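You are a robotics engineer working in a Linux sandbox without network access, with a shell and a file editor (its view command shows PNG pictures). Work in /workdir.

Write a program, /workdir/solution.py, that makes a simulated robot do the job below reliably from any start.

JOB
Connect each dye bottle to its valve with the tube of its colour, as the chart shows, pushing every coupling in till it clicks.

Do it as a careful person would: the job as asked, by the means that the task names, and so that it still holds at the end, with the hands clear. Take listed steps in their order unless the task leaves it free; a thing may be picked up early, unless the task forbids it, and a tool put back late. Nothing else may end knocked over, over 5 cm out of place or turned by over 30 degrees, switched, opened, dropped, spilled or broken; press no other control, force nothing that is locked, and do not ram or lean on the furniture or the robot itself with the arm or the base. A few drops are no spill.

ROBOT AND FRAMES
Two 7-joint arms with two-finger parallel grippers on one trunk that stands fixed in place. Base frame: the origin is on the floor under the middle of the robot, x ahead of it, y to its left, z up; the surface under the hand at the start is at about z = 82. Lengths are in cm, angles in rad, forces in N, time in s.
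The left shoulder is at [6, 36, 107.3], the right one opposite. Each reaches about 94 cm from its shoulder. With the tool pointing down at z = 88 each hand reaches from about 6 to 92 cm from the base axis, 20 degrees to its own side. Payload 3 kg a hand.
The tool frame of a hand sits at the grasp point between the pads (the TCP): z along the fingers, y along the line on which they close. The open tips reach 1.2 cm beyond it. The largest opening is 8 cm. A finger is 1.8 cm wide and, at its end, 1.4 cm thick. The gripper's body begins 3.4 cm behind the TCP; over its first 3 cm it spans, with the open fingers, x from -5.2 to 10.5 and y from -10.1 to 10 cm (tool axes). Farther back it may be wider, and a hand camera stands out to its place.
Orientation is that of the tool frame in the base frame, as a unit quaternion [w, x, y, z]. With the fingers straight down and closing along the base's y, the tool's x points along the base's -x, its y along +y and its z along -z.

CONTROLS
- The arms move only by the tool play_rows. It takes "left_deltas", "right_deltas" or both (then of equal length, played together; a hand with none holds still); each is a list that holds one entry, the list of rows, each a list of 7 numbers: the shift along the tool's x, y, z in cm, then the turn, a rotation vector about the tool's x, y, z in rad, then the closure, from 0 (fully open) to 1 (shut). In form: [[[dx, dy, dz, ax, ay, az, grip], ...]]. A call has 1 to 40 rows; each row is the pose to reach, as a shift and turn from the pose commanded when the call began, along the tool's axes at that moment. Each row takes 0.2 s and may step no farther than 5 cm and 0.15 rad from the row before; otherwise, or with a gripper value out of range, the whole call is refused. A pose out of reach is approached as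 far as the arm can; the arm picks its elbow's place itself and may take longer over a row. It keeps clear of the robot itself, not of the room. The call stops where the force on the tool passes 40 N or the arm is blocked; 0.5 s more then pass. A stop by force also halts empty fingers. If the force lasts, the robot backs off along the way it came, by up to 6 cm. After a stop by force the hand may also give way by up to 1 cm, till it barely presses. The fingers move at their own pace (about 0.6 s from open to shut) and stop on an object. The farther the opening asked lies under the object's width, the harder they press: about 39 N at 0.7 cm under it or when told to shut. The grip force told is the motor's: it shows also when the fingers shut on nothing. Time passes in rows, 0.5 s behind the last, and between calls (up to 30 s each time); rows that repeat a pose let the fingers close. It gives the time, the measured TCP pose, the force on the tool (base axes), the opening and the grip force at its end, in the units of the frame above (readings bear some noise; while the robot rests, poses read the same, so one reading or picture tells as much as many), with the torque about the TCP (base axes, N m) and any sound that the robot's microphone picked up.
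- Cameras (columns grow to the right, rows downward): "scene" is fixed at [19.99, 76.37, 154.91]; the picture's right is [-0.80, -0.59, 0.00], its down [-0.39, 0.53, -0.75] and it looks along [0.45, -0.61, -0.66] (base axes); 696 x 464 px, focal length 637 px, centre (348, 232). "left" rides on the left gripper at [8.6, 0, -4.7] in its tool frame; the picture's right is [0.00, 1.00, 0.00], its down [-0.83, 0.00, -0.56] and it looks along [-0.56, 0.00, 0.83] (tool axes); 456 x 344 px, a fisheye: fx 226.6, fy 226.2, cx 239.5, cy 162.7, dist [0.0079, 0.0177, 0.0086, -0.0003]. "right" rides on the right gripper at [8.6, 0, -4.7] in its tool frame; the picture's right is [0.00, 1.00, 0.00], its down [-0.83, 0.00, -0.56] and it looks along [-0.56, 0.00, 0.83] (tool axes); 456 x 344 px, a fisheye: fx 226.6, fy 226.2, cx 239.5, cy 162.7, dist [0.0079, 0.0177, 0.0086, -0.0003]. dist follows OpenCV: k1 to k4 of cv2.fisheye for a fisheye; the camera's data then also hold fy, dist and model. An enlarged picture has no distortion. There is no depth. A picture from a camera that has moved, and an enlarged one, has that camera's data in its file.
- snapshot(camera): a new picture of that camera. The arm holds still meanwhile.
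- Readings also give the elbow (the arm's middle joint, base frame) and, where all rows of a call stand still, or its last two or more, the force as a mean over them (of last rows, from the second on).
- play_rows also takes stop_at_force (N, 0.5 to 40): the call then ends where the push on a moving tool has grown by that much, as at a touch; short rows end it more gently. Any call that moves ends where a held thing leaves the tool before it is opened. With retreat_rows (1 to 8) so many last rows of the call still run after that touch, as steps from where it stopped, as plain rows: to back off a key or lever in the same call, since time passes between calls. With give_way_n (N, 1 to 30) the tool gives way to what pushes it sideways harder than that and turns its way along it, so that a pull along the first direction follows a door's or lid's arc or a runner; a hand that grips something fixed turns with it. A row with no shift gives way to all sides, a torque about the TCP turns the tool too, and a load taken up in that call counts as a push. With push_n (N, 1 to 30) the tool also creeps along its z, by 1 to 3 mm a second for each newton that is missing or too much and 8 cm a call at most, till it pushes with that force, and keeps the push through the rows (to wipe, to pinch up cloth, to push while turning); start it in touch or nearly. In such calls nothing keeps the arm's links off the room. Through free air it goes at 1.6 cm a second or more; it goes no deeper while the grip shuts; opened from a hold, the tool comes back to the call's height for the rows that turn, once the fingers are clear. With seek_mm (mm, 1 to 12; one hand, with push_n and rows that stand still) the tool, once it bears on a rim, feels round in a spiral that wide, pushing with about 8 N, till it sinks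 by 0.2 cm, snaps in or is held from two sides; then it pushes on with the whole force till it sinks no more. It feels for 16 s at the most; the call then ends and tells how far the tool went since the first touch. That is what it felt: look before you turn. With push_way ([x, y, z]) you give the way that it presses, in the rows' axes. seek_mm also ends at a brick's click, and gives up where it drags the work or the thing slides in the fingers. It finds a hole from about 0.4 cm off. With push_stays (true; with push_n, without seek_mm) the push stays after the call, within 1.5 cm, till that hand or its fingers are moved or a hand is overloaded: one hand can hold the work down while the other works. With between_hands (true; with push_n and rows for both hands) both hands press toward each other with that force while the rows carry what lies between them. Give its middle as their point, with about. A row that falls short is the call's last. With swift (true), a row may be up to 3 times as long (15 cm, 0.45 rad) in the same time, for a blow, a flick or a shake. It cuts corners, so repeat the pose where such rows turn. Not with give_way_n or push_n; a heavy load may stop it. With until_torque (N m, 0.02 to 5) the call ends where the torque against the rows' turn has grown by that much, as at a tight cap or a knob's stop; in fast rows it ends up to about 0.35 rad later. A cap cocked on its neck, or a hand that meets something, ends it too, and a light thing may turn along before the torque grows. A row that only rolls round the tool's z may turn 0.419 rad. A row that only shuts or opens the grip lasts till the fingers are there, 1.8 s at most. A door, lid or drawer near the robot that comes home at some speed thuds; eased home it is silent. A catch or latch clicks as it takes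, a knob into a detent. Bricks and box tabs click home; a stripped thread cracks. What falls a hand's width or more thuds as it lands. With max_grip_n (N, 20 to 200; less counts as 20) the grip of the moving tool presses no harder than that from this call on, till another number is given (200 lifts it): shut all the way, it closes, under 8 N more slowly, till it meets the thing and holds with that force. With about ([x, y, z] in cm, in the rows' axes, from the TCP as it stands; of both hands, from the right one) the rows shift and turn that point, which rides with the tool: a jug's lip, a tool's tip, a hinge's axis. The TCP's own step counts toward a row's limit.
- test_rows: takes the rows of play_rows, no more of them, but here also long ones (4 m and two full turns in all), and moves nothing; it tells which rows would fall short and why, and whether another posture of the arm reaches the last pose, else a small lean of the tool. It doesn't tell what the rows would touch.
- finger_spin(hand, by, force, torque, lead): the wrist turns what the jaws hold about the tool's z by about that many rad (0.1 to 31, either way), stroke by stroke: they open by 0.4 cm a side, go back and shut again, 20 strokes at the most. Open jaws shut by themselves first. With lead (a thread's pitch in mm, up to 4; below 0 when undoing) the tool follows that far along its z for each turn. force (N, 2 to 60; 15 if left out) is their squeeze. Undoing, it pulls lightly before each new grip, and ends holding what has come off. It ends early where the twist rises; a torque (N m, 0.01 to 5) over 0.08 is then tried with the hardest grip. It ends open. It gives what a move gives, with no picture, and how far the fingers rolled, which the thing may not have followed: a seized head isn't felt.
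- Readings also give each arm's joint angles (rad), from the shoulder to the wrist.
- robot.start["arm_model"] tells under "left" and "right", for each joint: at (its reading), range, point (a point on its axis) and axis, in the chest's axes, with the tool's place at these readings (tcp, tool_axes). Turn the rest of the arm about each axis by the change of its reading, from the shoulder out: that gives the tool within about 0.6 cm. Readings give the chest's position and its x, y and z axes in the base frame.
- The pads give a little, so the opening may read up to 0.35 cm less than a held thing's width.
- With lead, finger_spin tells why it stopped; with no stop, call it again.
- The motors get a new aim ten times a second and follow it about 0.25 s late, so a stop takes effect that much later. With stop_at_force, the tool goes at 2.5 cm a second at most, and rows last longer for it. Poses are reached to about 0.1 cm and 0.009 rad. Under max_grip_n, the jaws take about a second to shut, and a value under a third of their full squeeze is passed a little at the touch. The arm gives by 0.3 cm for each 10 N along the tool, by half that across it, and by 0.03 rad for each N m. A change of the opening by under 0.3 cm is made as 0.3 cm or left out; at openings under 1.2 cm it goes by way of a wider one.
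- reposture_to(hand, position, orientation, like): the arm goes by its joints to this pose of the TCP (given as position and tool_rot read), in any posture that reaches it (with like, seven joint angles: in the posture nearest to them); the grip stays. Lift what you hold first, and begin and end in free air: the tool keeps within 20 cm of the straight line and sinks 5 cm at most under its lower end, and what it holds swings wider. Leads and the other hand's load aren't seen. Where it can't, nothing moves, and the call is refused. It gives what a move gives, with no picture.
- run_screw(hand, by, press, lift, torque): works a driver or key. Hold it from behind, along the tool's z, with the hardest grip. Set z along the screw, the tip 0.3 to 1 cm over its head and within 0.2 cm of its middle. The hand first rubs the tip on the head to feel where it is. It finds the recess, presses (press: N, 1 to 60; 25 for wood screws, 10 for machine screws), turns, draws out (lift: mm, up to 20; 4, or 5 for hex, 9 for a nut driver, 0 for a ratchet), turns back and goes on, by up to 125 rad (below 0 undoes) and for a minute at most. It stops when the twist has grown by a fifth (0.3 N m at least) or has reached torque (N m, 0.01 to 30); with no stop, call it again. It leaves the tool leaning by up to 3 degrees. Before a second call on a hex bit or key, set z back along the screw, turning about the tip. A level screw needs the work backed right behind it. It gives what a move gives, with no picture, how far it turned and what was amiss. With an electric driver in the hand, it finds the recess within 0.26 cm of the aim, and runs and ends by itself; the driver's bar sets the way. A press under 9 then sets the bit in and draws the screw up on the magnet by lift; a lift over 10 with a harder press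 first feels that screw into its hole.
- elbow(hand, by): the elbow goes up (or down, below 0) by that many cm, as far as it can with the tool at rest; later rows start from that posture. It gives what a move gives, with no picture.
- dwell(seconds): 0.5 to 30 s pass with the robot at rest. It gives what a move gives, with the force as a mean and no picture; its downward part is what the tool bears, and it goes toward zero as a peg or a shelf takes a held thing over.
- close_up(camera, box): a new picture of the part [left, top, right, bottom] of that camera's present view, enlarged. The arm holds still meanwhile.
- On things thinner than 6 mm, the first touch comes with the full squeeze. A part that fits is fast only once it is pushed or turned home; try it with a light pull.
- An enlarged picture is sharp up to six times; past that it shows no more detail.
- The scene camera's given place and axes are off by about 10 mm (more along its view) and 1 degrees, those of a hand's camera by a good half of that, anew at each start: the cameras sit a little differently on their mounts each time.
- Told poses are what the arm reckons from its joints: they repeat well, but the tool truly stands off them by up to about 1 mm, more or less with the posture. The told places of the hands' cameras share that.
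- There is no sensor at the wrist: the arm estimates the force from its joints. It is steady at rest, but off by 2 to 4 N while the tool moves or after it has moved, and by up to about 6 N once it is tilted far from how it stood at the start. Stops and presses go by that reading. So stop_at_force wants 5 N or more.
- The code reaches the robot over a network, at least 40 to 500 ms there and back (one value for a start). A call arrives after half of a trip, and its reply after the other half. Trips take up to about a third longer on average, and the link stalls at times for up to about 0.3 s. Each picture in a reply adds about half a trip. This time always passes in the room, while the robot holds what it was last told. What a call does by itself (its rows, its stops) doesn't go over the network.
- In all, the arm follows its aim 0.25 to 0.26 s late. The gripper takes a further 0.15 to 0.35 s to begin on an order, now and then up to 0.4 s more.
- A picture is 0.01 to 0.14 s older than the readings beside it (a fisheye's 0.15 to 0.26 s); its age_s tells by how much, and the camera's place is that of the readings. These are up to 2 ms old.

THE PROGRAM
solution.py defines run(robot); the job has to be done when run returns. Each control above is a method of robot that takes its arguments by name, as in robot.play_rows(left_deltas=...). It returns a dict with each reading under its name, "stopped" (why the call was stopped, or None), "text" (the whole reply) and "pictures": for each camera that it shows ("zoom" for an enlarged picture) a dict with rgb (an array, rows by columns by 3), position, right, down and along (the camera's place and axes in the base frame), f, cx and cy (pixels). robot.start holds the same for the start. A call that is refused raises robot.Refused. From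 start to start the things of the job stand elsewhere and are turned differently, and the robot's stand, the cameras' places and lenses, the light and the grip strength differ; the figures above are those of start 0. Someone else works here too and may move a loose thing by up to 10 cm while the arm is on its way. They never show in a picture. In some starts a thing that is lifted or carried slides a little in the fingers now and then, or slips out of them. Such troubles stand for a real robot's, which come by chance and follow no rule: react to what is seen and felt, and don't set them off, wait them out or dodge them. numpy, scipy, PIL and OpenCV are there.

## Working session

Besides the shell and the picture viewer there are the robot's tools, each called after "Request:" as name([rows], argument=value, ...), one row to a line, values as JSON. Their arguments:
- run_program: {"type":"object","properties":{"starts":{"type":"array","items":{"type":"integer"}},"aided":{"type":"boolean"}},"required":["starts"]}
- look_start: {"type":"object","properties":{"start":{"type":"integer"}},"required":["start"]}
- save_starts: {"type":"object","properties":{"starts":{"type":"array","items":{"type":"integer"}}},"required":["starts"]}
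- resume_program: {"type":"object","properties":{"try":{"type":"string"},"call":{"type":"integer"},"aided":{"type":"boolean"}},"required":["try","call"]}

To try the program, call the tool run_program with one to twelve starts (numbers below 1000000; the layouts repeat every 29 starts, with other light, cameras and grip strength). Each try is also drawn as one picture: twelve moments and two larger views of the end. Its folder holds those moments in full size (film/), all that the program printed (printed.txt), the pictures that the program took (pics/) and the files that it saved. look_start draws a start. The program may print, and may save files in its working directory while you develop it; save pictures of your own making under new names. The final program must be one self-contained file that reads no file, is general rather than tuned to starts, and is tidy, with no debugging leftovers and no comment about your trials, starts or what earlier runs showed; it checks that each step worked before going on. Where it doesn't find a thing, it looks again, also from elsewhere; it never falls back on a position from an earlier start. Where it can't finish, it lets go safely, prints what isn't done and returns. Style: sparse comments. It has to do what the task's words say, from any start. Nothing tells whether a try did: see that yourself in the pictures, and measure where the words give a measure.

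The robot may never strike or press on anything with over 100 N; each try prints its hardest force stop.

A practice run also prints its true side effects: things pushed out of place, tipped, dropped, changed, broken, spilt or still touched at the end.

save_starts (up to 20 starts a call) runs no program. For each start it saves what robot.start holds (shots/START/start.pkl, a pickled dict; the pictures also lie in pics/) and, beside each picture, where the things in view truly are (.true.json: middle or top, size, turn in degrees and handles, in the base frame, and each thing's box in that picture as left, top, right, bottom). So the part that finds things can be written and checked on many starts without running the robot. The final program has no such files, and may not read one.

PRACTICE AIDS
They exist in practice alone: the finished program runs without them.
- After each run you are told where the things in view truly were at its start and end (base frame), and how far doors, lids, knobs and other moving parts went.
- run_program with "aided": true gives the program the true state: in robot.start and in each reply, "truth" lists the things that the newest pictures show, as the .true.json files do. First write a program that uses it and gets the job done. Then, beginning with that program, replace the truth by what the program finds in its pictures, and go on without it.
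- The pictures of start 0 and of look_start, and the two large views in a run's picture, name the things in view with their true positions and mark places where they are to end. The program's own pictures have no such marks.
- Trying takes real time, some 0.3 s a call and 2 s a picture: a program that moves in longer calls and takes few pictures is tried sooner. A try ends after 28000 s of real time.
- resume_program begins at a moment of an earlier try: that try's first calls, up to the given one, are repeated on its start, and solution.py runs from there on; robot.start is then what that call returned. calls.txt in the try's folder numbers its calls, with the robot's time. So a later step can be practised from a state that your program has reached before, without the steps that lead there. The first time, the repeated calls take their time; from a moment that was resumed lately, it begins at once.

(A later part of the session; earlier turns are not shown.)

Request:
run_program(starts=[124,125,126,127,128,129,130,131,132,133,134,135], aided=false)

```text
start 124: the program ran to its end; ended at 1387 s after 686 calls; force stops 2, the hardest at 40 N; side effects: none; picture: runs/037_start124/film.png
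truly, at the start (base frame, cm): red tube middle [56.3, -37.0, 82.8]; red coupling middle [66.9, -36.3, 83.2], turned -97.0 degrees; red coupling middle [66.4, -40.3, 83.2], turned -97.0 degrees; yellow tube middle [53.1, 11.4, 82.8]; yellow coupling middle [63.5, 13.5, 83.2], turned -90.0 degrees; yellow coupling middle [63.5, 9.5, 83.2], turned -90.0 degrees; blue tube middle [53.0, 27.5, 82.8]; blue coupling middle [63.5, 29.5, 83.2], turned -90.0 degrees; blue coupling middle [63.5, 25.5, 83.2], turned -90.0 degrees; green tube middle [55.2, -45.0, 82.8]; green coupling middle [65.9, -44.3, 83.2], turned -97.0 degrees; green coupling middle [65.4, -48.2, 83.2], turned -97.0 degrees; orange tube middle [53.1, 19.4, 82.8]; orange coupling middle [63.5, 21.5, 83.2], turned -90.0 degrees; orange coupling middle [63.5, 17.5, 83.2], turned -90.0 degrees; purple tube middle [57.2, -29.1, 82.8]
truly, at the end (base frame, cm): red tube middle [55.0, 1.0, 86.9]; red coupling middle [58.9, -6.3, 84.6], turned -87.0 degrees; red coupling middle [66.6, 2.6, 90.8], turned -86.0 degrees; yellow tube middle [55.5, -3.8, 84.7]; yellow coupling middle [58.4, 2.0, 84.6], turned -86.0 degrees; yellow coupling middle [66.9, -1.6, 90.8], turned -86.0 degrees; blue tube middle [55.5, -7.3, 86.9]; blue coupling middle [59.4, -14.7, 84.6], turned -87.0 degrees; blue coupling middle [67.2, -5.8, 90.8], turned -86.0 degrees; green tube middle [55.3, -8.8, 84.6]; green coupling middle [58.6, -2.2, 84.6], turned -86.0 degrees; green coupling middle [67.4, -10.0, 90.8], turned -86.0 degrees; orange tube middle [55.5, -19.8, 89.3]; orange coupling middle [59.7, -18.9, 84.6], turned -86.0 degrees; orange coupling middle [67.7, -14.2, 90.8], turned -87.0 degrees; purple tube middle [58.0, -17.9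, 84.9]
Trying again: the purple tube is not in the fingers as it should be
Trying again: the purple coupling is not as it seemed

start 125: the program ran to its end; ended at 1750 s after 752 calls; force stops 1, the hardest at 40 N; side effects: none; picture: runs/037_start125/film.png
truly, at the start (base frame, cm): red tube middle [58.1, -20.9, 82.8]; red coupling middle [68.5, -18.8, 83.2], turned -90.0 degrees; red coupling middle [68.5, -22.8, 83.2], turned -90.0 degrees; yellow tube middle [52.3, 28.7, 82.8]; yellow coupling middle [62.8, 30.5, 83.2], turned -91.0 degrees; yellow coupling middle [62.7, 26.5, 83.2], turned -91.0 degrees; blue tube middle [52.6, 44.7, 82.8]; blue coupling middle [63.2, 46.5, 83.2], turned -91.0 degrees; blue coupling middle [63.1, 42.5, 83.2], turned -91.0 degrees; green tube middle [58.1, -28.9, 82.8]; green coupling middle [68.6, -26.8, 83.2], turned -90.0 degrees; green coupling middle [68.6, -30.8, 83.2], turned -90.0 degrees; orange tube middle [52.4, 36.7, 82.8]; orange coupling middle [63.0, 38.5, 83.2], turned -91.0 degrees; orange coupling middle [62.9, 34.5, 83.2], turned -91.0 degrees; purple tube middle [58.0, -12.9, 82.8]
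truly, at the end (base frame, cm): red tube middle [54.9, 16.2, 86.9]; red coupling middle [58.7, 8.9, 84.6], turned -87.0 degrees; red coupling middle [66.5, 17.6, 90.8], turned -87.0 degrees; yellow tube middle [56.5, 12.5, 85.8]; yellow coupling middle [58.2, 17.2, 84.6], turned -87.0 degrees; yellow coupling middle [66.7, 13.4, 90.8], turned -87.0 degrees; blue tube middle [55.3, 8.1, 86.8]; blue coupling middle [59.1, 0.5, 84.6], turned -87.0 degrees; blue coupling middle [66.9, 9.2, 90.8], turned -87.0 degrees; green tube middle [55.1, 6.4, 84.6]; green coupling middle [58.5, 13.0, 84.6], turned -87.0 degrees; green coupling middle [67.2, 5.1, 90.8], turned -87.0 degrees; orange tube middle [56.6, -6.2, 87.3]; orange coupling middle [59.3, -3.7, 84.6], turned -87.0 degrees; orange coupling middle [67.4, 0.8, 90.8], turned -87.0 degrees; purple tube middle [57.1, -3.3, 85.3]
Trying again: the fingers don't get down to the blue tube
Trying again: the fingers don't get down to the orange tube

start 126: the program ran to its end; ended at 1511 s after 624 calls; force stops 0; side effects: none; picture: runs/037_start126/film.png
truly, at the start (base frame, cm): red tube middle [52.0, -37.1, 82.8]; red coupling middle [62.6, -37.7, 83.2], turned -104.0 degrees; red coupling middle [61.6, -41.6, 83.2], turned -104.0 degrees; yellow tube middle [48.1, 11.4, 82.8]; yellow coupling middle [58.6, 13.5, 83.2], turned -90.0 degrees; yellow coupling middle [58.6, 9.5, 83.2], turned -90.0 degrees; blue tube middle [48.0, 27.5, 82.8]; blue coupling middle [58.6, 29.5, 83.2], turned -90.0 degrees; blue coupling middle [58.6, 25.5, 83.2], turned -90.0 degrees; green tube middle [50.0, -44.8, 82.8]; green coupling middle [60.6, -45.4, 83.2], turned -104.0 degrees; green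 coupling middle [59.7, -49.3, 83.2], turned -104.0 degrees; orange tube middle [48.1, 19.4, 82.8]; orange coupling middle [58.6, 21.5, 83.2], turned -90.0 degrees; orange coupling middle [58.6, 17.5, 83.2], turned -90.0 degrees; purple tube middle [53.9, -29.4, 82.8]
truly, at the end (base frame, cm): red tube middle [50.0, 1.7, 87.0]; red coupling middle [53.3, -5.9, 84.6], turned -91.0 degrees; red coupling middle [61.7, 2.4, 90.8], turned -90.0 degrees; yellow tube middle [51.4, -2.3, 85.8]; yellow coupling middle [53.4, 2.5, 84.6], turned -90.0 degrees; yellow coupling middle [61.6, -1.8, 90.8], turned -90.0 degrees; blue tube middle [49.5, -6.8, 87.4]; blue coupling middle [53.2, -14.3, 84.6], turned -91.0 degrees; blue coupling middle [61.6, -6.0, 90.8], turned -90.0 degrees; green tube middle [49.0, -8.5, 85.3]; green coupling middle [53.3, -1.7, 84.6], turned -90.0 degrees; green coupling middle [61.6, -10.2, 90.8], turned -90.0 degrees; orange tube middle [49.1, -19.2, 89.2]; orange coupling middle [53.2, -18.5, 84.6], turned -90.0 degrees; orange coupling middle [61.5, -14.4, 90.8], turned -90.0 degrees; purple tube middle [51.9, -17.3, 84.9]

start 127: the program ran to its end; ended at 1550 s after 704 calls; force stops 2, the hardest at 40 N; side effects: none; picture: runs/037_start127/film.png
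truly, at the start (base frame, cm): red tube middle [43.6, -41.0, 82.8]; red coupling middle [53.4, -36.9, 83.2], turned -78.0 degrees; red coupling middle [54.2, -40.8, 83.2], turned -78.0 degrees; yellow tube middle [43.1, 11.4, 82.8]; yellow coupling middle [53.6, 13.5, 83.2], turned -90.0 degrees; yellow coupling middle [53.6, 9.5, 83.2], turned -90.0 degrees; blue tube middle [43.0, 27.5, 82.8]; blue coupling middle [53.6, 29.5, 83.2], turned -90.0 degrees; blue coupling middle [53.6, 25.5, 83.2], turned -90.0 degrees; green tube middle [45.2, -48.8, 82.8]; green coupling middle [55.0, -44.7, 83.2], turned -78.0 degrees; green coupling middle [55.8, -48.6, 83.2], turned -78.0 degrees; orange tube middle [43.1, 19.4, 82.8]; orange coupling middle [53.6, 21.5, 83.2], turned -90.0 degrees; orange coupling middle [53.6, 17.5, 83.2], turned -90.0 degrees; purple tube middle [42.0, -33.2, 82.8]
truly, at the end (base frame, cm): red tube middle [45.4, 1.7, 87.1]; red coupling middle [48.8, -5.9, 84.6], turned -91.0 degrees; red coupling middle [57.2, 2.4, 90.8], turned -91.0 degrees; yellow tube middle [48.1, -3.0, 85.4]; yellow coupling middle [57.1, -1.8, 90.8], turned -91.0 degrees; yellow coupling middle [48.9, 2.5, 84.6], turned -91.0 degrees; blue tube middle [45.2, -6.6, 87.1]; blue coupling middle [48.7, -14.3, 84.6], turned -91.0 degrees; blue coupling middle [57.1, -6.0, 90.8], turned -91.0 degrees; green tube middle [45.1, -8.1, 84.6]; green coupling middle [48.9, -1.7, 84.6], turned -91.0 degrees; green coupling middle [57.0, -10.2, 90.8], turned -91.0 degrees; orange tube middle [44.7, -14.5, 90.3]; orange coupling middle [48.6, -18.5, 84.6], turned -90.0 degrees; orange coupling middle [57.0, -14.4, 90.8], turned -91.0 degrees; purple tube middle [45.2, -16.5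, 84.6]
Trying again: the fingers don't get down to the orange tube

start 128: the program ran to its end; ended at 1519 s after 671 calls; force stops 1, the hardest at 40 N; side effects: none; picture: runs/037_start128/film.png
truly, at the start (base frame, cm): red tube middle [56.1, -42.3, 82.8]; red coupling middle [66.6, -40.2, 83.2], turned -90.0 degrees; red coupling middle [66.6, -44.2, 83.2], turned -90.0 degrees; yellow tube middle [46.4, 12.3, 82.8]; yellow coupling middle [56.9, 13.7, 83.2], turned -94.0 degrees; yellow coupling middle [56.7, 9.7, 83.2], turned -94.0 degrees; blue tube middle [47.3, 28.4, 82.8]; blue coupling middle [58.0, 29.7, 83.2], turned -94.0 degrees; blue coupling middle [57.7, 25.7, 83.2], turned -94.0 degrees; green tube middle [56.1, -50.3, 82.8]; green coupling middle [66.6, -48.2, 83.2], turned -90.0 degrees; green coupling middle [66.6, -52.2, 83.2], turned -90.0 degrees; orange tube middle [46.9, 20.3, 82.8]; orange coupling middle [57.4, 21.7, 83.2], turned -94.0 degrees; orange coupling middle [57.2, 17.7, 83.2], turned -94.0 degrees; purple tube middle [56.1, -34.3, 82.8]
truly, at the end (base frame, cm): red tube middle [49.6, 1.9, 86.9]; red coupling middle [52.6, -5.8, 84.6], turned -93.0 degrees; red coupling middle [61.3, 2.1, 90.8], turned -93.0 degrees; yellow tube middle [52.0, -4.2, 85.5]; yellow coupling middle [61.0, -2.1, 90.8], turned -93.0 degrees; yellow coupling middle [53.0, 2.5, 84.6], turned -93.0 degrees; blue tube middle [48.9, -6.5, 87.1]; blue coupling middle [52.1, -14.2, 84.6], turned -93.0 degrees; blue coupling middle [60.8, -6.3, 90.8], turned -93.0 degrees; green tube middle [48.3, -8.8, 85.1]; green coupling middle [52.8, -1.7, 84.6], turned -93.0 degrees; green coupling middle [60.6, -10.5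, 90.8], turned -93.0 degrees; orange tube middle [48.4, -20.1, 88.4]; orange coupling middle [51.9, -18.4, 84.6], turned -93.0 degrees; orange coupling middle [60.4, -14.7, 90.8], turned -93.0 degrees; purple tube middle [48.0, -17.3, 85.1]
Trying again: the fingers don't get down to the orange tube

start 129: the program ran to its end; ended at 2260 s after 1071 calls; force stops 3, the hardest at 40 N; side effects: du base was pushed out of place; picture: runs/037_start129/film.png
truly, at the start (base frame, cm): red tube middle [45.7, -21.1, 82.8]; red coupling middle [56.1, -18.8, 83.2], turned -89.0 degrees; red coupling middle [56.2, -22.8, 83.2], turned -89.0 degrees; yellow tube middle [41.9, 31.0, 82.8]; yellow coupling middle [52.5, 32.6, 83.2], turned -93.0 degrees; yellow coupling middle [52.3, 28.6, 83.2], turned -93.0 degrees; blue tube middle [42.7, 47.0, 82.8]; blue coupling middle [53.3, 48.5, 83.2], turned -93.0 degrees; blue coupling middle [53.1, 44.5, 83.2], turned -93.0 degrees; green tube middle [45.8, -29.0, 82.8]; green coupling middle [56.3, -26.8, 83.2], turned -89.0 degrees; green coupling middle [56.3, -30.8, 83.2], turned -89.0 degrees; orange tube middle [42.3, 39.0, 82.8]; orange coupling middle [52.9, 40.5, 83.2], turned -93.0 degrees; orange coupling middle [52.7, 36.6, 83.2], turned -93.0 degrees; purple tube middle [45.5, -13.1, 82.8]
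truly, at the end (base frame, cm): red tube middle [52.3, 36.8, 87.0]; red coupling middle [46.7, 30.7, 84.6], turned -154.0 degrees; red coupling middle [57.9, 26.9, 90.8], turned -154.0 degrees; yellow tube middle [47.7, 35.5, 85.1]; yellow coupling middle [54.3, 34.4, 84.6], turned -154.0 degrees; yellow coupling middle [54.1, 25.1, 90.8], turned -154.0 degrees; blue tube middle [43.3, 33.9, 87.2]; blue coupling middle [39.2, 27.1, 84.6], turned -154.0 degrees; blue coupling middle [50.3, 23.3, 90.8], turned -154.0 degrees; green tube middle [39.7, 30.7, 85.3]; green coupling middle [50.4, 32.6, 84.6], turned -154.0 degrees; green coupling middle [44.7, 29.1, 82.8], turned -88.0 degrees; orange tube middle [39.1, 33.7, 85.9]; orange coupling middle [35.3, 25.3, 84.6], turned -154.0 degrees; orange coupling middle [42.6, 23.5, 88.1], turned -162.0 degrees; purple tube middle [37.3, 29.4, 85.5]
Trying again: the right hand can't reach [ 38.1 -11.6  86.1]
Trying again: the fingers don't get down to the orange tube
Trying again: the fingers don't get down to the green tube
Trying again: the right hand was stopped: stopped in row 5 (right hand): the force on the tool passed its limit at 40 N (the readings are from after the stop); the commanded pose is now the measured one
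Trying again: the unit is not where it was
Trying again: the unit is not where it was
Trying again: the unit is not where it was
Trying again: the right hand can't reach [ 32.8 -17.1 102. ]
Trying again: the unit is not where it was
Trying again: the right hand can't reach [ 37.9 -43.4  99.6]
Trying again: the unit is not where it was
Trying again: the right hand can't reach [ 32.8 -17.1 102. ]
Trying again: the right hand can't reach [ 32.8 -17.1 102. ]
Trying again: the right hand can't reach [ 32.8 -17.6 102. ]
Trying again: the unit is not where it was
Trying again: the right hand can't reach [ 32.8 -17.1 102. ]
Trying again: the right hand can't reach [ 32.8 -17.1 102. ]
Trying again: the right hand can't reach [ 32.8 -17.1 102. ]
Trying again: the unit is not where it was
Trying again: the right hand can't reach [ 32.8 -17.1 102. ]
Not done: the green tube is not connected to its bottle.

start 130: the program ran to its end; ended at 1349 s after 688 calls; force stops 1, the hardest at 40 N; side effects: none; picture: runs/037_start130/film.png
truly, at the start (base frame, cm): red tube middle [54.4, -43.4, 82.8]; red coupling middle [65.0, -42.2, 83.2], turned -95.0 degrees; red coupling middle [64.7, -46.2, 83.2], turned -95.0 degrees; yellow tube middle [46.9, 7.4, 82.8]; yellow coupling middle [57.4, 9.3, 83.2], turned -91.0 degrees; yellow coupling middle [57.3, 5.3, 83.2], turned -91.0 degrees; blue tube middle [47.2, 23.5, 82.8]; blue coupling middle [57.7, 25.3, 83.2], turned -91.0 degrees; blue coupling middle [57.6, 21.3, 83.2], turned -91.0 degrees; green tube middle [53.8, -51.4, 82.8]; green coupling middle [64.4, -50.2, 83.2], turned -95.0 degrees; green coupling middle [64.1, -54.2, 83.2], turned -95.0 degrees; orange tube middle [47.1, 15.4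, 82.8]; orange coupling middle [57.6, 17.3, 83.2], turned -91.0 degrees; orange coupling middle [57.5, 13.3, 83.2], turned -91.0 degrees; purple tube middle [55.1, -35.5, 82.8]
truly, at the end (base frame, cm): red tube middle [50.0, -3.7, 86.9]; red coupling middle [53.6, -11.1, 84.6], turned -88.0 degrees; red coupling middle [61.6, -2.4, 90.8], turned -88.0 degrees; yellow tube middle [50.5, -8.6, 84.8]; yellow coupling middle [53.3, -2.8, 84.6], turned -88.0 degrees; yellow coupling middle [61.7, -6.6, 90.8], turned -88.0 degrees; blue tube middle [50.2, -12.0, 86.9]; blue coupling middle [53.9, -19.5, 84.6], turned -88.0 degrees; blue coupling middle [61.9, -10.8, 90.8], turned -88.0 degrees; green tube middle [50.0, -13.5, 84.6]; green coupling middle [53.4, -7.0, 84.6], turned -88.0 degrees; green coupling middle [62.1, -15.0, 90.8], turned -88.0 degrees; orange tube middle [50.1, -24.8, 89.3]; orange coupling middle [54.1, -23.7, 84.6], turned -88.0 degrees; orange coupling middle [62.2, -19.2, 90.8], turned -88.0 degrees; purple tube middle [52.6, -22.6, 85.0]
Trying again: the fingers don't get down to the orange tube

start 131: the program ran to its end; ended at 1383 s after 664 calls; force stops 0; side effects: none; picture: runs/037_start131/film.png
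truly, at the start (base frame, cm): red tube middle [60.6, -33.3, 82.8]; red coupling middle [71.2, -32.6, 83.2], turned -98.0 degrees; red coupling middle [70.7, -36.6, 83.2], turned -97.0 degrees; yellow tube middle [53.1, 16.4, 82.8]; yellow coupling middle [63.6, 18.5, 83.2], turned -90.0 degrees; yellow coupling middle [63.6, 14.5, 83.2], turned -90.0 degrees; blue tube middle [53.0, 32.5, 82.8]; blue coupling middle [63.6, 34.5, 83.2], turned -90.0 degrees; blue coupling middle [63.6, 30.5, 83.2], turned -90.0 degrees; green tube middle [59.5, -41.2, 82.8]; green coupling middle [70.2, -40.6, 83.2], turned -98.0 degrees; green coupling middle [69.6, -44.5, 83.2], turned -97.0 degrees; orange tube middle [53.1, 24.4, 82.8]; orange coupling middle [63.6, 26.5, 83.2], turned -90.0 degrees; orange coupling middle [63.6, 22.5, 83.2], turned -90.0 degrees; purple tube middle [61.6, -25.4, 82.8]
truly, at the end (base frame, cm): red tube middle [54.6, 6.3, 87.0]; red coupling middle [58.1, -1.2, 84.6], turned -89.0 degrees; red coupling middle [66.3, 7.4, 90.8], turned -89.0 degrees; yellow tube middle [55.1, 1.3, 84.7]; yellow coupling middle [58.0, 7.2, 84.6], turned -89.0 degrees; yellow coupling middle [66.4, 3.2, 90.8], turned -89.0 degrees; blue tube middle [54.5, -2.0, 87.0]; blue coupling middle [58.3, -9.6, 84.6], turned -89.0 degrees; blue coupling middle [66.4, -1.0, 90.8], turned -89.0 degrees; green tube middle [54.7, -3.7, 84.6]; green coupling middle [58.1, 3.0, 84.6], turned -89.0 degrees; green coupling middle [66.5, -5.2, 90.8], turned -89.0 degrees; orange tube middle [55.0, -15.5, 87.6]; orange coupling middle [58.4, -13.8, 84.6], turned -89.0 degrees; orange coupling middle [66.6, -9.4, 90.8], turned -89.0 degrees; purple tube middle [56.2, -13.3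, 85.2]

start 132: the program ran to its end; ended at 1621 s after 782 calls; force stops 1, the hardest at 40 N; side effects: none; picture: runs/037_start132/film.png
truly, at the start (base frame, cm): red tube middle [61.1, -25.9, 82.8]; red coupling middle [71.6, -23.9, 83.2], turned -90.0 degrees; red coupling middle [71.6, -27.9, 83.2], turned -90.0 degrees; yellow tube middle [58.0, 21.7, 82.8]; yellow coupling middle [68.4, 23.7, 83.2], turned -90.0 degrees; yellow coupling middle [68.4, 19.7, 83.2], turned -90.0 degrees; blue tube middle [58.0, 37.7, 82.8]; blue coupling middle [68.5, 39.7, 83.2], turned -90.0 degrees; blue coupling middle [68.5, 35.7, 83.2], turned -90.0 degrees; green tube middle [61.0, -33.9, 82.8]; green coupling middle [71.6, -31.9, 83.2], turned -90.0 degrees; green coupling middle [71.5, -35.9, 83.2], turned -90.0 degrees; orange tube middle [58.0, 29.7, 82.8]; orange coupling middle [68.5, 31.7, 83.2], turned -90.0 degrees; orange coupling middle [68.5, 27.7, 83.2], turned -90.0 degrees; purple tube middle [61.2, -17.9, 82.8]
truly, at the end (base frame, cm): red tube middle [60.8, 12.0, 86.9]; red coupling middle [63.9, 4.3, 84.6], turned -92.0 degrees; red coupling middle [72.4, 12.5, 90.8], turned -92.0 degrees; yellow tube middle [60.7, 7.0, 84.7]; yellow coupling middle [64.1, 12.7, 84.6], turned -91.0 degrees; yellow coupling middle [72.3, 8.3, 90.8], turned -91.0 degrees; blue tube middle [60.0, 3.6, 87.2]; blue coupling middle [63.7, -4.1, 84.6], turned -92.0 degrees; blue coupling middle [72.2, 4.1, 90.8], turned -91.0 degrees; green tube middle [62.5, 0.2, 87.2]; green coupling middle [64.0, 8.5, 84.6], turned -91.0 degrees; green coupling middle [72.0, -0.1, 90.8], turned -92.0 degrees; orange tube middle [60.8, -10.5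, 86.9]; orange coupling middle [63.5, -8.3, 84.6], turned -92.0 degrees; orange coupling middle [72.0, -4.3, 90.8], turned -91.0 degrees; purple tube middle [59.5, -7.3, 85.2]
Trying again: the fingers don't get down to the purple tube
Trying again: the fingers don't get down to the blue tube
Trying again: the fingers don't get down to the orange tube

start 133: the program ran to its end; ended at 1866 s after 815 calls; force stops 0; side effects: none; picture: runs/037_start133/film.png
truly, at the start (base frame, cm): red tube middle [62.4, -32.0, 82.8]; red coupling middle [73.0, -31.9, 83.2], turned -100.0 degrees; red coupling middle [72.3, -35.8, 83.2], turned -100.0 degrees; yellow tube middle [53.1, 21.4, 82.8]; yellow coupling middle [63.5, 23.5, 83.2], turned -90.0 degrees; yellow coupling middle [63.5, 19.5, 83.2], turned -90.0 degrees; blue tube middle [53.0, 37.5, 82.8]; blue coupling middle [63.5, 39.5, 83.2], turned -90.0 degrees; blue coupling middle [63.5, 35.5, 83.2], turned -90.0 degrees; green tube middle [60.9, -39.9, 82.8]; green coupling middle [71.6, -39.7, 83.2], turned -100.0 degrees; green coupling middle [70.9, -43.7, 83.2], turned -100.0 degrees; orange tube middle [53.1, 29.4, 82.8]; orange coupling middle [63.5, 31.5, 83.2], turned -90.0 degrees; orange coupling middle [63.5, 27.5, 83.2], turned -90.0 degrees; purple tube middle [63.8, -24.2, 82.8]
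truly, at the end (base frame, cm): red tube middle [55.6, 11.5, 86.9]; red coupling middle [59.1, 3.9, 84.6], turned -89.0 degrees; red coupling middle [67.2, 12.5, 90.8], turned -88.0 degrees; yellow tube middle [56.8, 7.9, 85.4]; yellow coupling middle [67.3, 8.4, 90.7], turned 93.0 degrees; yellow coupling middle [58.9, 12.3, 84.6], turned 92.0 degrees; blue tube middle [55.5, 3.0, 87.1]; blue coupling middle [59.4, -4.5, 84.6], turned -89.0 degrees; blue coupling middle [67.4, 4.1, 90.8], turned -88.0 degrees; green tube middle [55.1, 0.6, 85.1]; green coupling middle [59.0, 8.1, 84.6], turned -88.0 degrees; green coupling middle [67.5, -0.1, 90.8], turned -88.0 degrees; orange tube middle [56.4, -3.1, 89.2]; orange coupling middle [67.7, -4.3, 90.8], turned -88.0 degrees; orange coupling middle [59.5, -8.7, 84.6], turned -89.0 degrees; purple tube middle [55.4, -8.1, 85.3]
Trying again: the fingers don't get down to the yellow tube
Trying again: the yellow tube is not in the fingers as it should be
Trying again: the fingers don't get down to the yellow tube
Trying again: another tube is pinched with the red coupling
Trying again: the purple coupling has slipped from the fingers

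start 134: the program ran to its end; ended at 1543 s after 678 calls; force stops 1, the hardest at 40 N; side effects: none; picture: runs/037_start134/film.png
truly, at the start (base frame, cm): red tube middle [75.6, -48.6, 82.8]; red coupling middle [85.3, -44.3, 83.2], turned -77.0 degrees; red coupling middle [86.2, -48.2, 83.2], turned -77.0 degrees; yellow tube middle [62.5, 6.5, 82.8]; yellow coupling middle [73.0, 8.4, 83.2], turned -91.0 degrees; yellow coupling middle [72.9, 4.4, 83.2], turned -91.0 degrees; blue tube middle [62.7, 22.6, 82.8]; blue coupling middle [73.2, 24.4, 83.2], turned -91.0 degrees; blue coupling middle [73.2, 20.4, 83.2], turned -91.0 degrees; green tube middle [77.4, -56.4, 82.8]; green coupling middle [87.1, -52.1, 83.2], turned -77.0 degrees; green coupling middle [88.1, -55.9, 83.2], turned -77.0 degrees; orange tube middle [62.6, 14.5, 82.8]; orange coupling middle [73.1, 16.4, 83.2], turned -91.0 degrees; orange coupling middle [73.0, 12.4, 83.2], turned -91.0 degrees; purple tube middle [73.7, -40.9, 82.8]
truly, at the end (base frame, cm): red tube middle [65.4, -3.2, 86.7]; red coupling middle [68.5, -10.9, 84.6], turned -91.0 degrees; red coupling middle [76.8, -2.6, 90.8], turned -91.0 degrees; yellow tube middle [65.4, -8.3, 84.8]; yellow coupling middle [68.5, -2.5, 84.6], turned -90.0 degrees; yellow coupling middle [76.8, -6.8, 90.8], turned -91.0 degrees; blue tube middle [64.9, -11.7, 87.1]; blue coupling middle [68.4, -19.3, 84.6], turned -91.0 degrees; blue coupling middle [76.7, -11.0, 90.8], turned -90.0 degrees; green tube middle [64.2, -14.0, 85.1]; green coupling middle [68.5, -6.7, 84.6], turned -90.0 degrees; green coupling middle [76.7, -15.2, 90.8], turned -90.0 degrees; orange tube middle [65.1, -18.6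, 89.8]; orange coupling middle [76.7, -19.4, 90.8], turned -90.0 degrees; orange coupling middle [68.3, -23.5, 84.6], turned -90.0 degrees; purple tube middle [65.0, -21.6, 84.6]
Trying again: the orange tube is not in the fingers as it should be
Trying again: the orange coupling is not as it seemed

start 135: the program ran to its end; ended at 1385 s after 648 calls; force stops 0; side effects: none; picture: runs/037_start135/film.png
truly, at the start (base frame, cm): red tube middle [53.4, -33.3, 82.8]; red coupling middle [64.0, -34.8, 83.2], turned -109.0 degrees; red coupling middle [62.6, -38.6, 83.2], turned -109.0 degrees; yellow tube middle [48.1, 16.4, 82.8]; yellow coupling middle [58.5, 18.5, 83.2], turned -90.0 degrees; yellow coupling middle [58.5, 14.5, 83.2], turned -90.0 degrees; blue tube middle [48.0, 32.5, 82.8]; blue coupling middle [58.5, 34.5, 83.2], turned -90.0 degrees; blue coupling middle [58.5, 30.5, 83.2], turned -90.0 degrees; green tube middle [50.7, -40.8, 82.8]; green coupling middle [61.3, -42.4, 83.2], turned -109.0 degrees; green coupling middle [60.0, -46.1, 83.2], turned -109.0 degrees; orange tube middle [48.1, 24.4, 82.8]; orange coupling middle [58.5, 26.5, 83.2], turned -90.0 degrees; orange coupling middle [58.5, 22.5, 83.2], turned -90.0 degrees; purple tube middle [56.0, -25.7, 82.8]
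truly, at the end (base frame, cm): red tube middle [49.7, 6.7, 87.0]; red coupling middle [53.2, -0.8, 84.6], turned -90.0 degrees; red coupling middle [61.5, 7.5, 90.8], turned -90.0 degrees; yellow tube middle [50.2, 1.7, 84.7]; yellow coupling middle [53.3, 7.6, 84.6], turned -90.0 degrees; yellow coupling middle [61.6, 3.3, 90.8], turned -90.0 degrees; blue tube middle [49.6, -1.6, 87.1]; blue coupling middle [53.2, -9.2, 84.6], turned -90.0 degrees; blue coupling middle [61.5, -0.9, 90.8], turned -90.0 degrees; green tube middle [49.7, -3.2, 84.6]; green coupling middle [53.3, 3.4, 84.6], turned -90.0 degrees; green coupling middle [61.5, -5.1, 90.8], turned -90.0 degrees; orange tube middle [48.8, -13.5, 89.6]; orange coupling middle [53.2, -13.4, 84.6], turned -90.0 degrees; orange coupling middle [61.5, -9.3, 90.8], turned -90.0 degrees; purple tube middle [49.1, -12.5, 85.2]
Trying again: the sockets are not where the unit seemed to be
```

```bash
cd /workdir && ls runs | tail -15 && cat runs/037_start129/printed.txt && ls runs/037_start129/film runs/037_start129/pics | head -150 && wc -l runs/037_start129/calls.txt
```

```text
036_start121
036_start122
036_start123
037_start124
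037_start125
037_start126
037_start127
037_start128
037_start129
037_start130
037_start131
037_start132
037_start133
037_start134
037_start135
Trying again: the right hand can't reach [ 38.1 -11.6  86.1]
Trying again: the fingers don't get down to the orange tube
Trying again: the fingers don't get down to the green tube
Trying again: the right hand was stopped: stopped in row 5 (right hand): the force on the tool passed its limit at 40 N (the readings are from after the stop); the commanded pose is now the measured one
Trying again: the unit is not where it was
Trying again: the unit is not where it was
Trying again: the unit is not where it was
Trying again: the right hand can't reach [ 32.8 -17.1 102. ]
Trying again: the unit is not where it was
Trying again: the right hand can't reach [ 37.9 -43.4  99.6]
Trying again: the unit is not where it was
Trying again: the right hand can't reach [ 32.8 -17.1 102. ]
Trying again: the right hand can't reach [ 32.8 -17.1 102. ]
Trying again: the right hand can't reach [ 32.8 -17.6 102. ]
Trying again: the unit is not where it was
Trying again: the right hand can't reach [ 32.8 -17.1 102. ]
Trying again: the right hand can't reach [ 32.8 -17.1 102. ]
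Trying again: the right hand can't reach [ 32.8 -17.1 102. ]
Trying again: the unit is not where it was
Trying again: the right hand can't reach [ 32.8 -17.1 102. ]
Not done: the green tube is not connected to its bottle.
runs/037_start129/film:
00_0s.png
01_48s.png
02_120s.png
03_200s.png
04_316s.png
05_599s.png
06_740s.png
07_1025s.png
08_1268s.png
09_1562s.png
10_2137s.png
11_2260s.png

runs/037_start129/pics:
000_left.json
000_left.png
000_right.json
000_right.png
000_scene.json
000_scene.png
003_right.json
003_right.png
006_right.json
006_right.png
008_right.json
008_right.png
011_right.json
011_right.png
013_right.json
013_right.png
016_right.json
016_right.png
021_right.json
021_right.png
025_left.json
025_left.png
027_left.json
027_left.png
030_left.json
030_left.png
032_left.json
032_left.png
035_left.json
035_left.png
037_left.json
037_left.png
041_left.json
041_left.png
044_left.json
044_left.png
046_left.json
046_left.png
050_zoom.json
050_zoom.png
068_left.json
068_left.png
071_zoom.json
071_zoom.png
092_left.json
092_left.png
1001_right.json
1001_right.png
1003_right.json
1003_right.png
1005_right.json
1005_right.png
1007_right.json
1007_right.png
1009_right.json
1009_right.png
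1011_right.json
1011_right.png
1013_right.json
1013_right.png
1015_right.json
1015_right.png
1019_right.json
1019_right.png
101_left.json
101_left.png
1022_right.json
1022_right.png
1024_right.json
1024_right.png
1026_right.json
1026_right.png
1032_right.json
1032_right.png
1034_right.json
1034_right.png
1036_right.json
1036_right.png
1038_right.json
1038_right.png
1044_right.json
1044_right.png
1046_right.json
1046_right.png
1048_right.json
1048_right.png
1050_right.json
1050_right.png
1056_right.json
1056_right.png
1058_right.json
1058_right.png
105_zoom.json
105_zoom.png
1060_right.json
1060_right.png
1062_right.json
1062_right.png
1064_right.json
1064_right.png
1066_right.json
1066_right.png
1068_right.json
1068_right.png
1070_right.json
1070_right.png
1072_right.json
1072_right.png
1076_right.json
1076_right.png
1079_right.json
1079_right.png
1081_right.json
1081_right.png
1083_right.json
1083_right.png
1089_right.json
1089_right.png
1091_right.json
1091_right.png
1093_right.json
1093_right.png
1095_right.json
1095_right.png
1101_right.json
1101_right.png
1103_right.json
1103_right.png
1105_right.json
1105_right.png
1107_right.json
1107_right.png
1113_right.json
1113_right.png
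1115_right.json
1071 runs/037_start129/calls.txt
```

View /workdir/runs/037_start129/film.png

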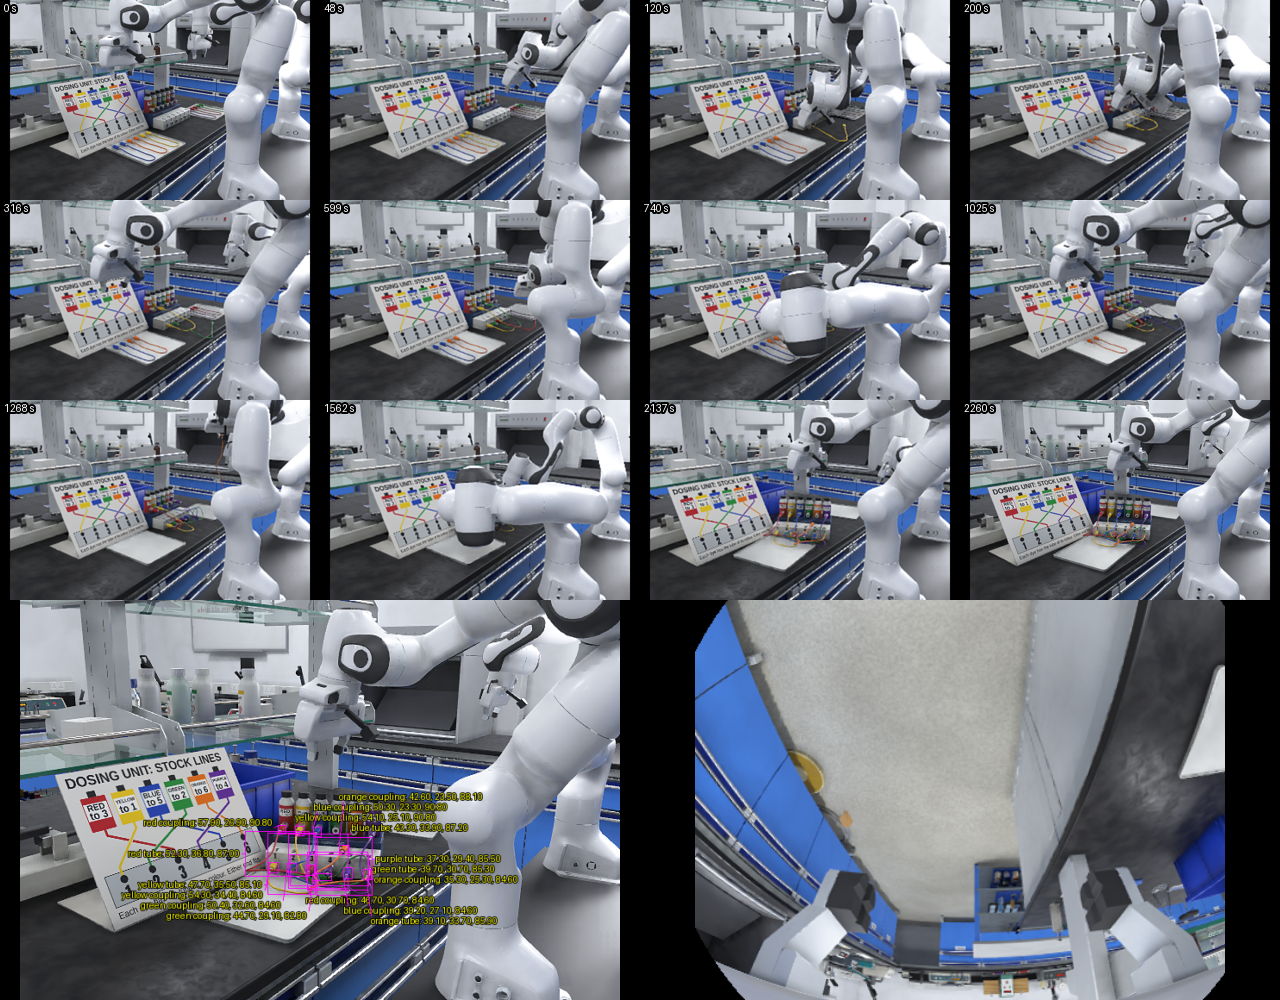

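View /workdir/runs/037_start133/film.png

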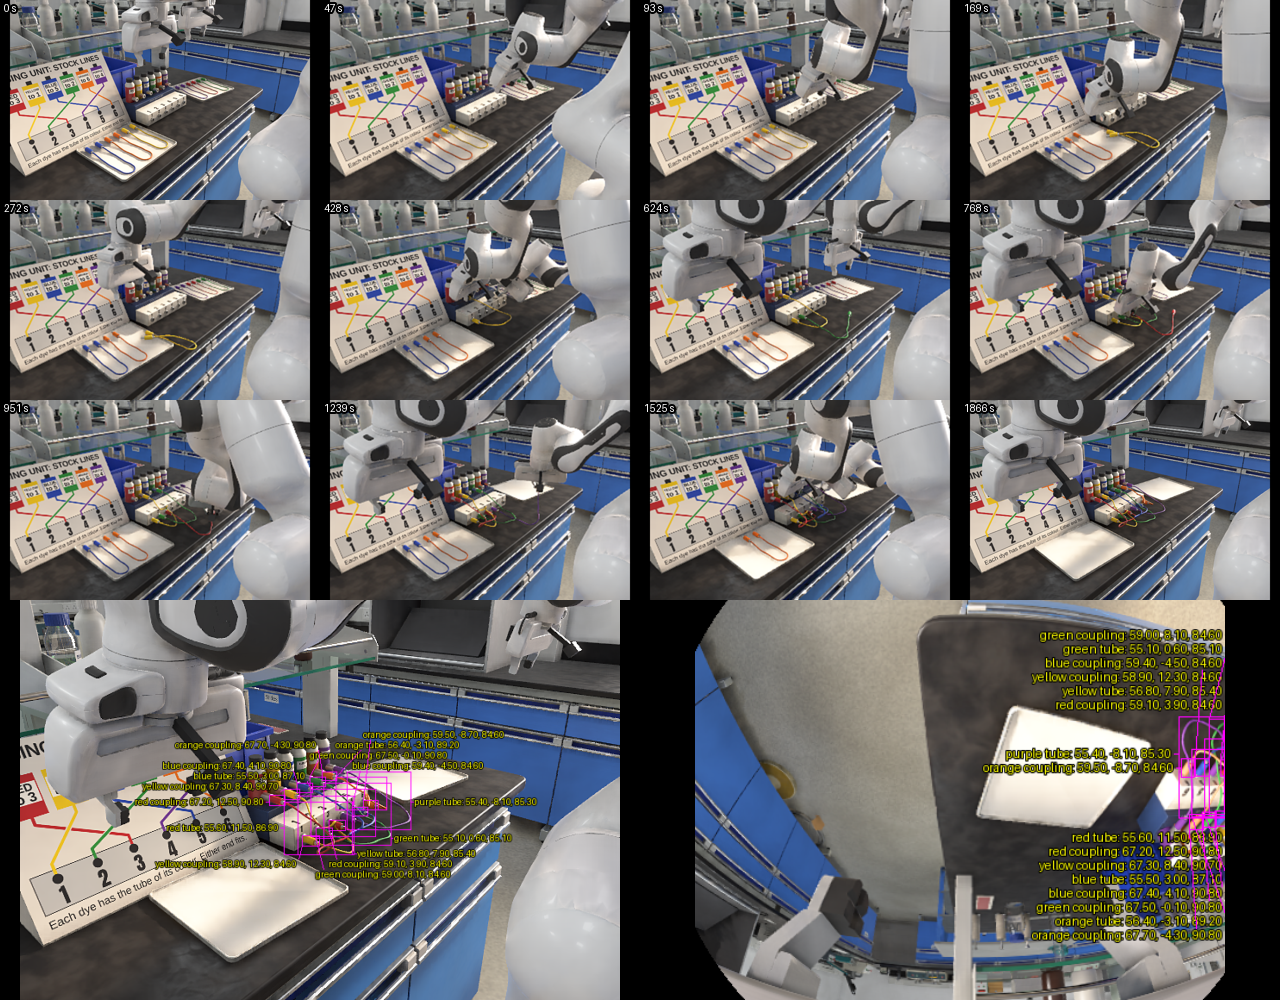

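```bash
cd /workdir && ls runs/037_start133/pics | grep png | sort -n | tail -8; tail -12 runs/037_start133/calls.txt | cut -c1-250; echo; grep -n "stopped\|40 N" runs/037_start129/calls.txt | cut -c1-200 | tail -30
```

```text
874_zoom.png
876_right.png
877_zoom.png
878_zoom.png
879_zoom.png
880_zoom.png
881_zoom.png
882_zoom.png
804 1849.9 s close_up
805 1850.5 s close_up
806 1852.9 s play_rows
807 1853.2 s snapshot
808 1853.7 s close_up
809 1854.3 s close_up
810 1854.9 s close_up
811 1855.5 s close_up
812 1856.2 s close_up
813 1856.8 s close_up
814 1860.6 s play_rows
815 1866.1 s reposture_to
```

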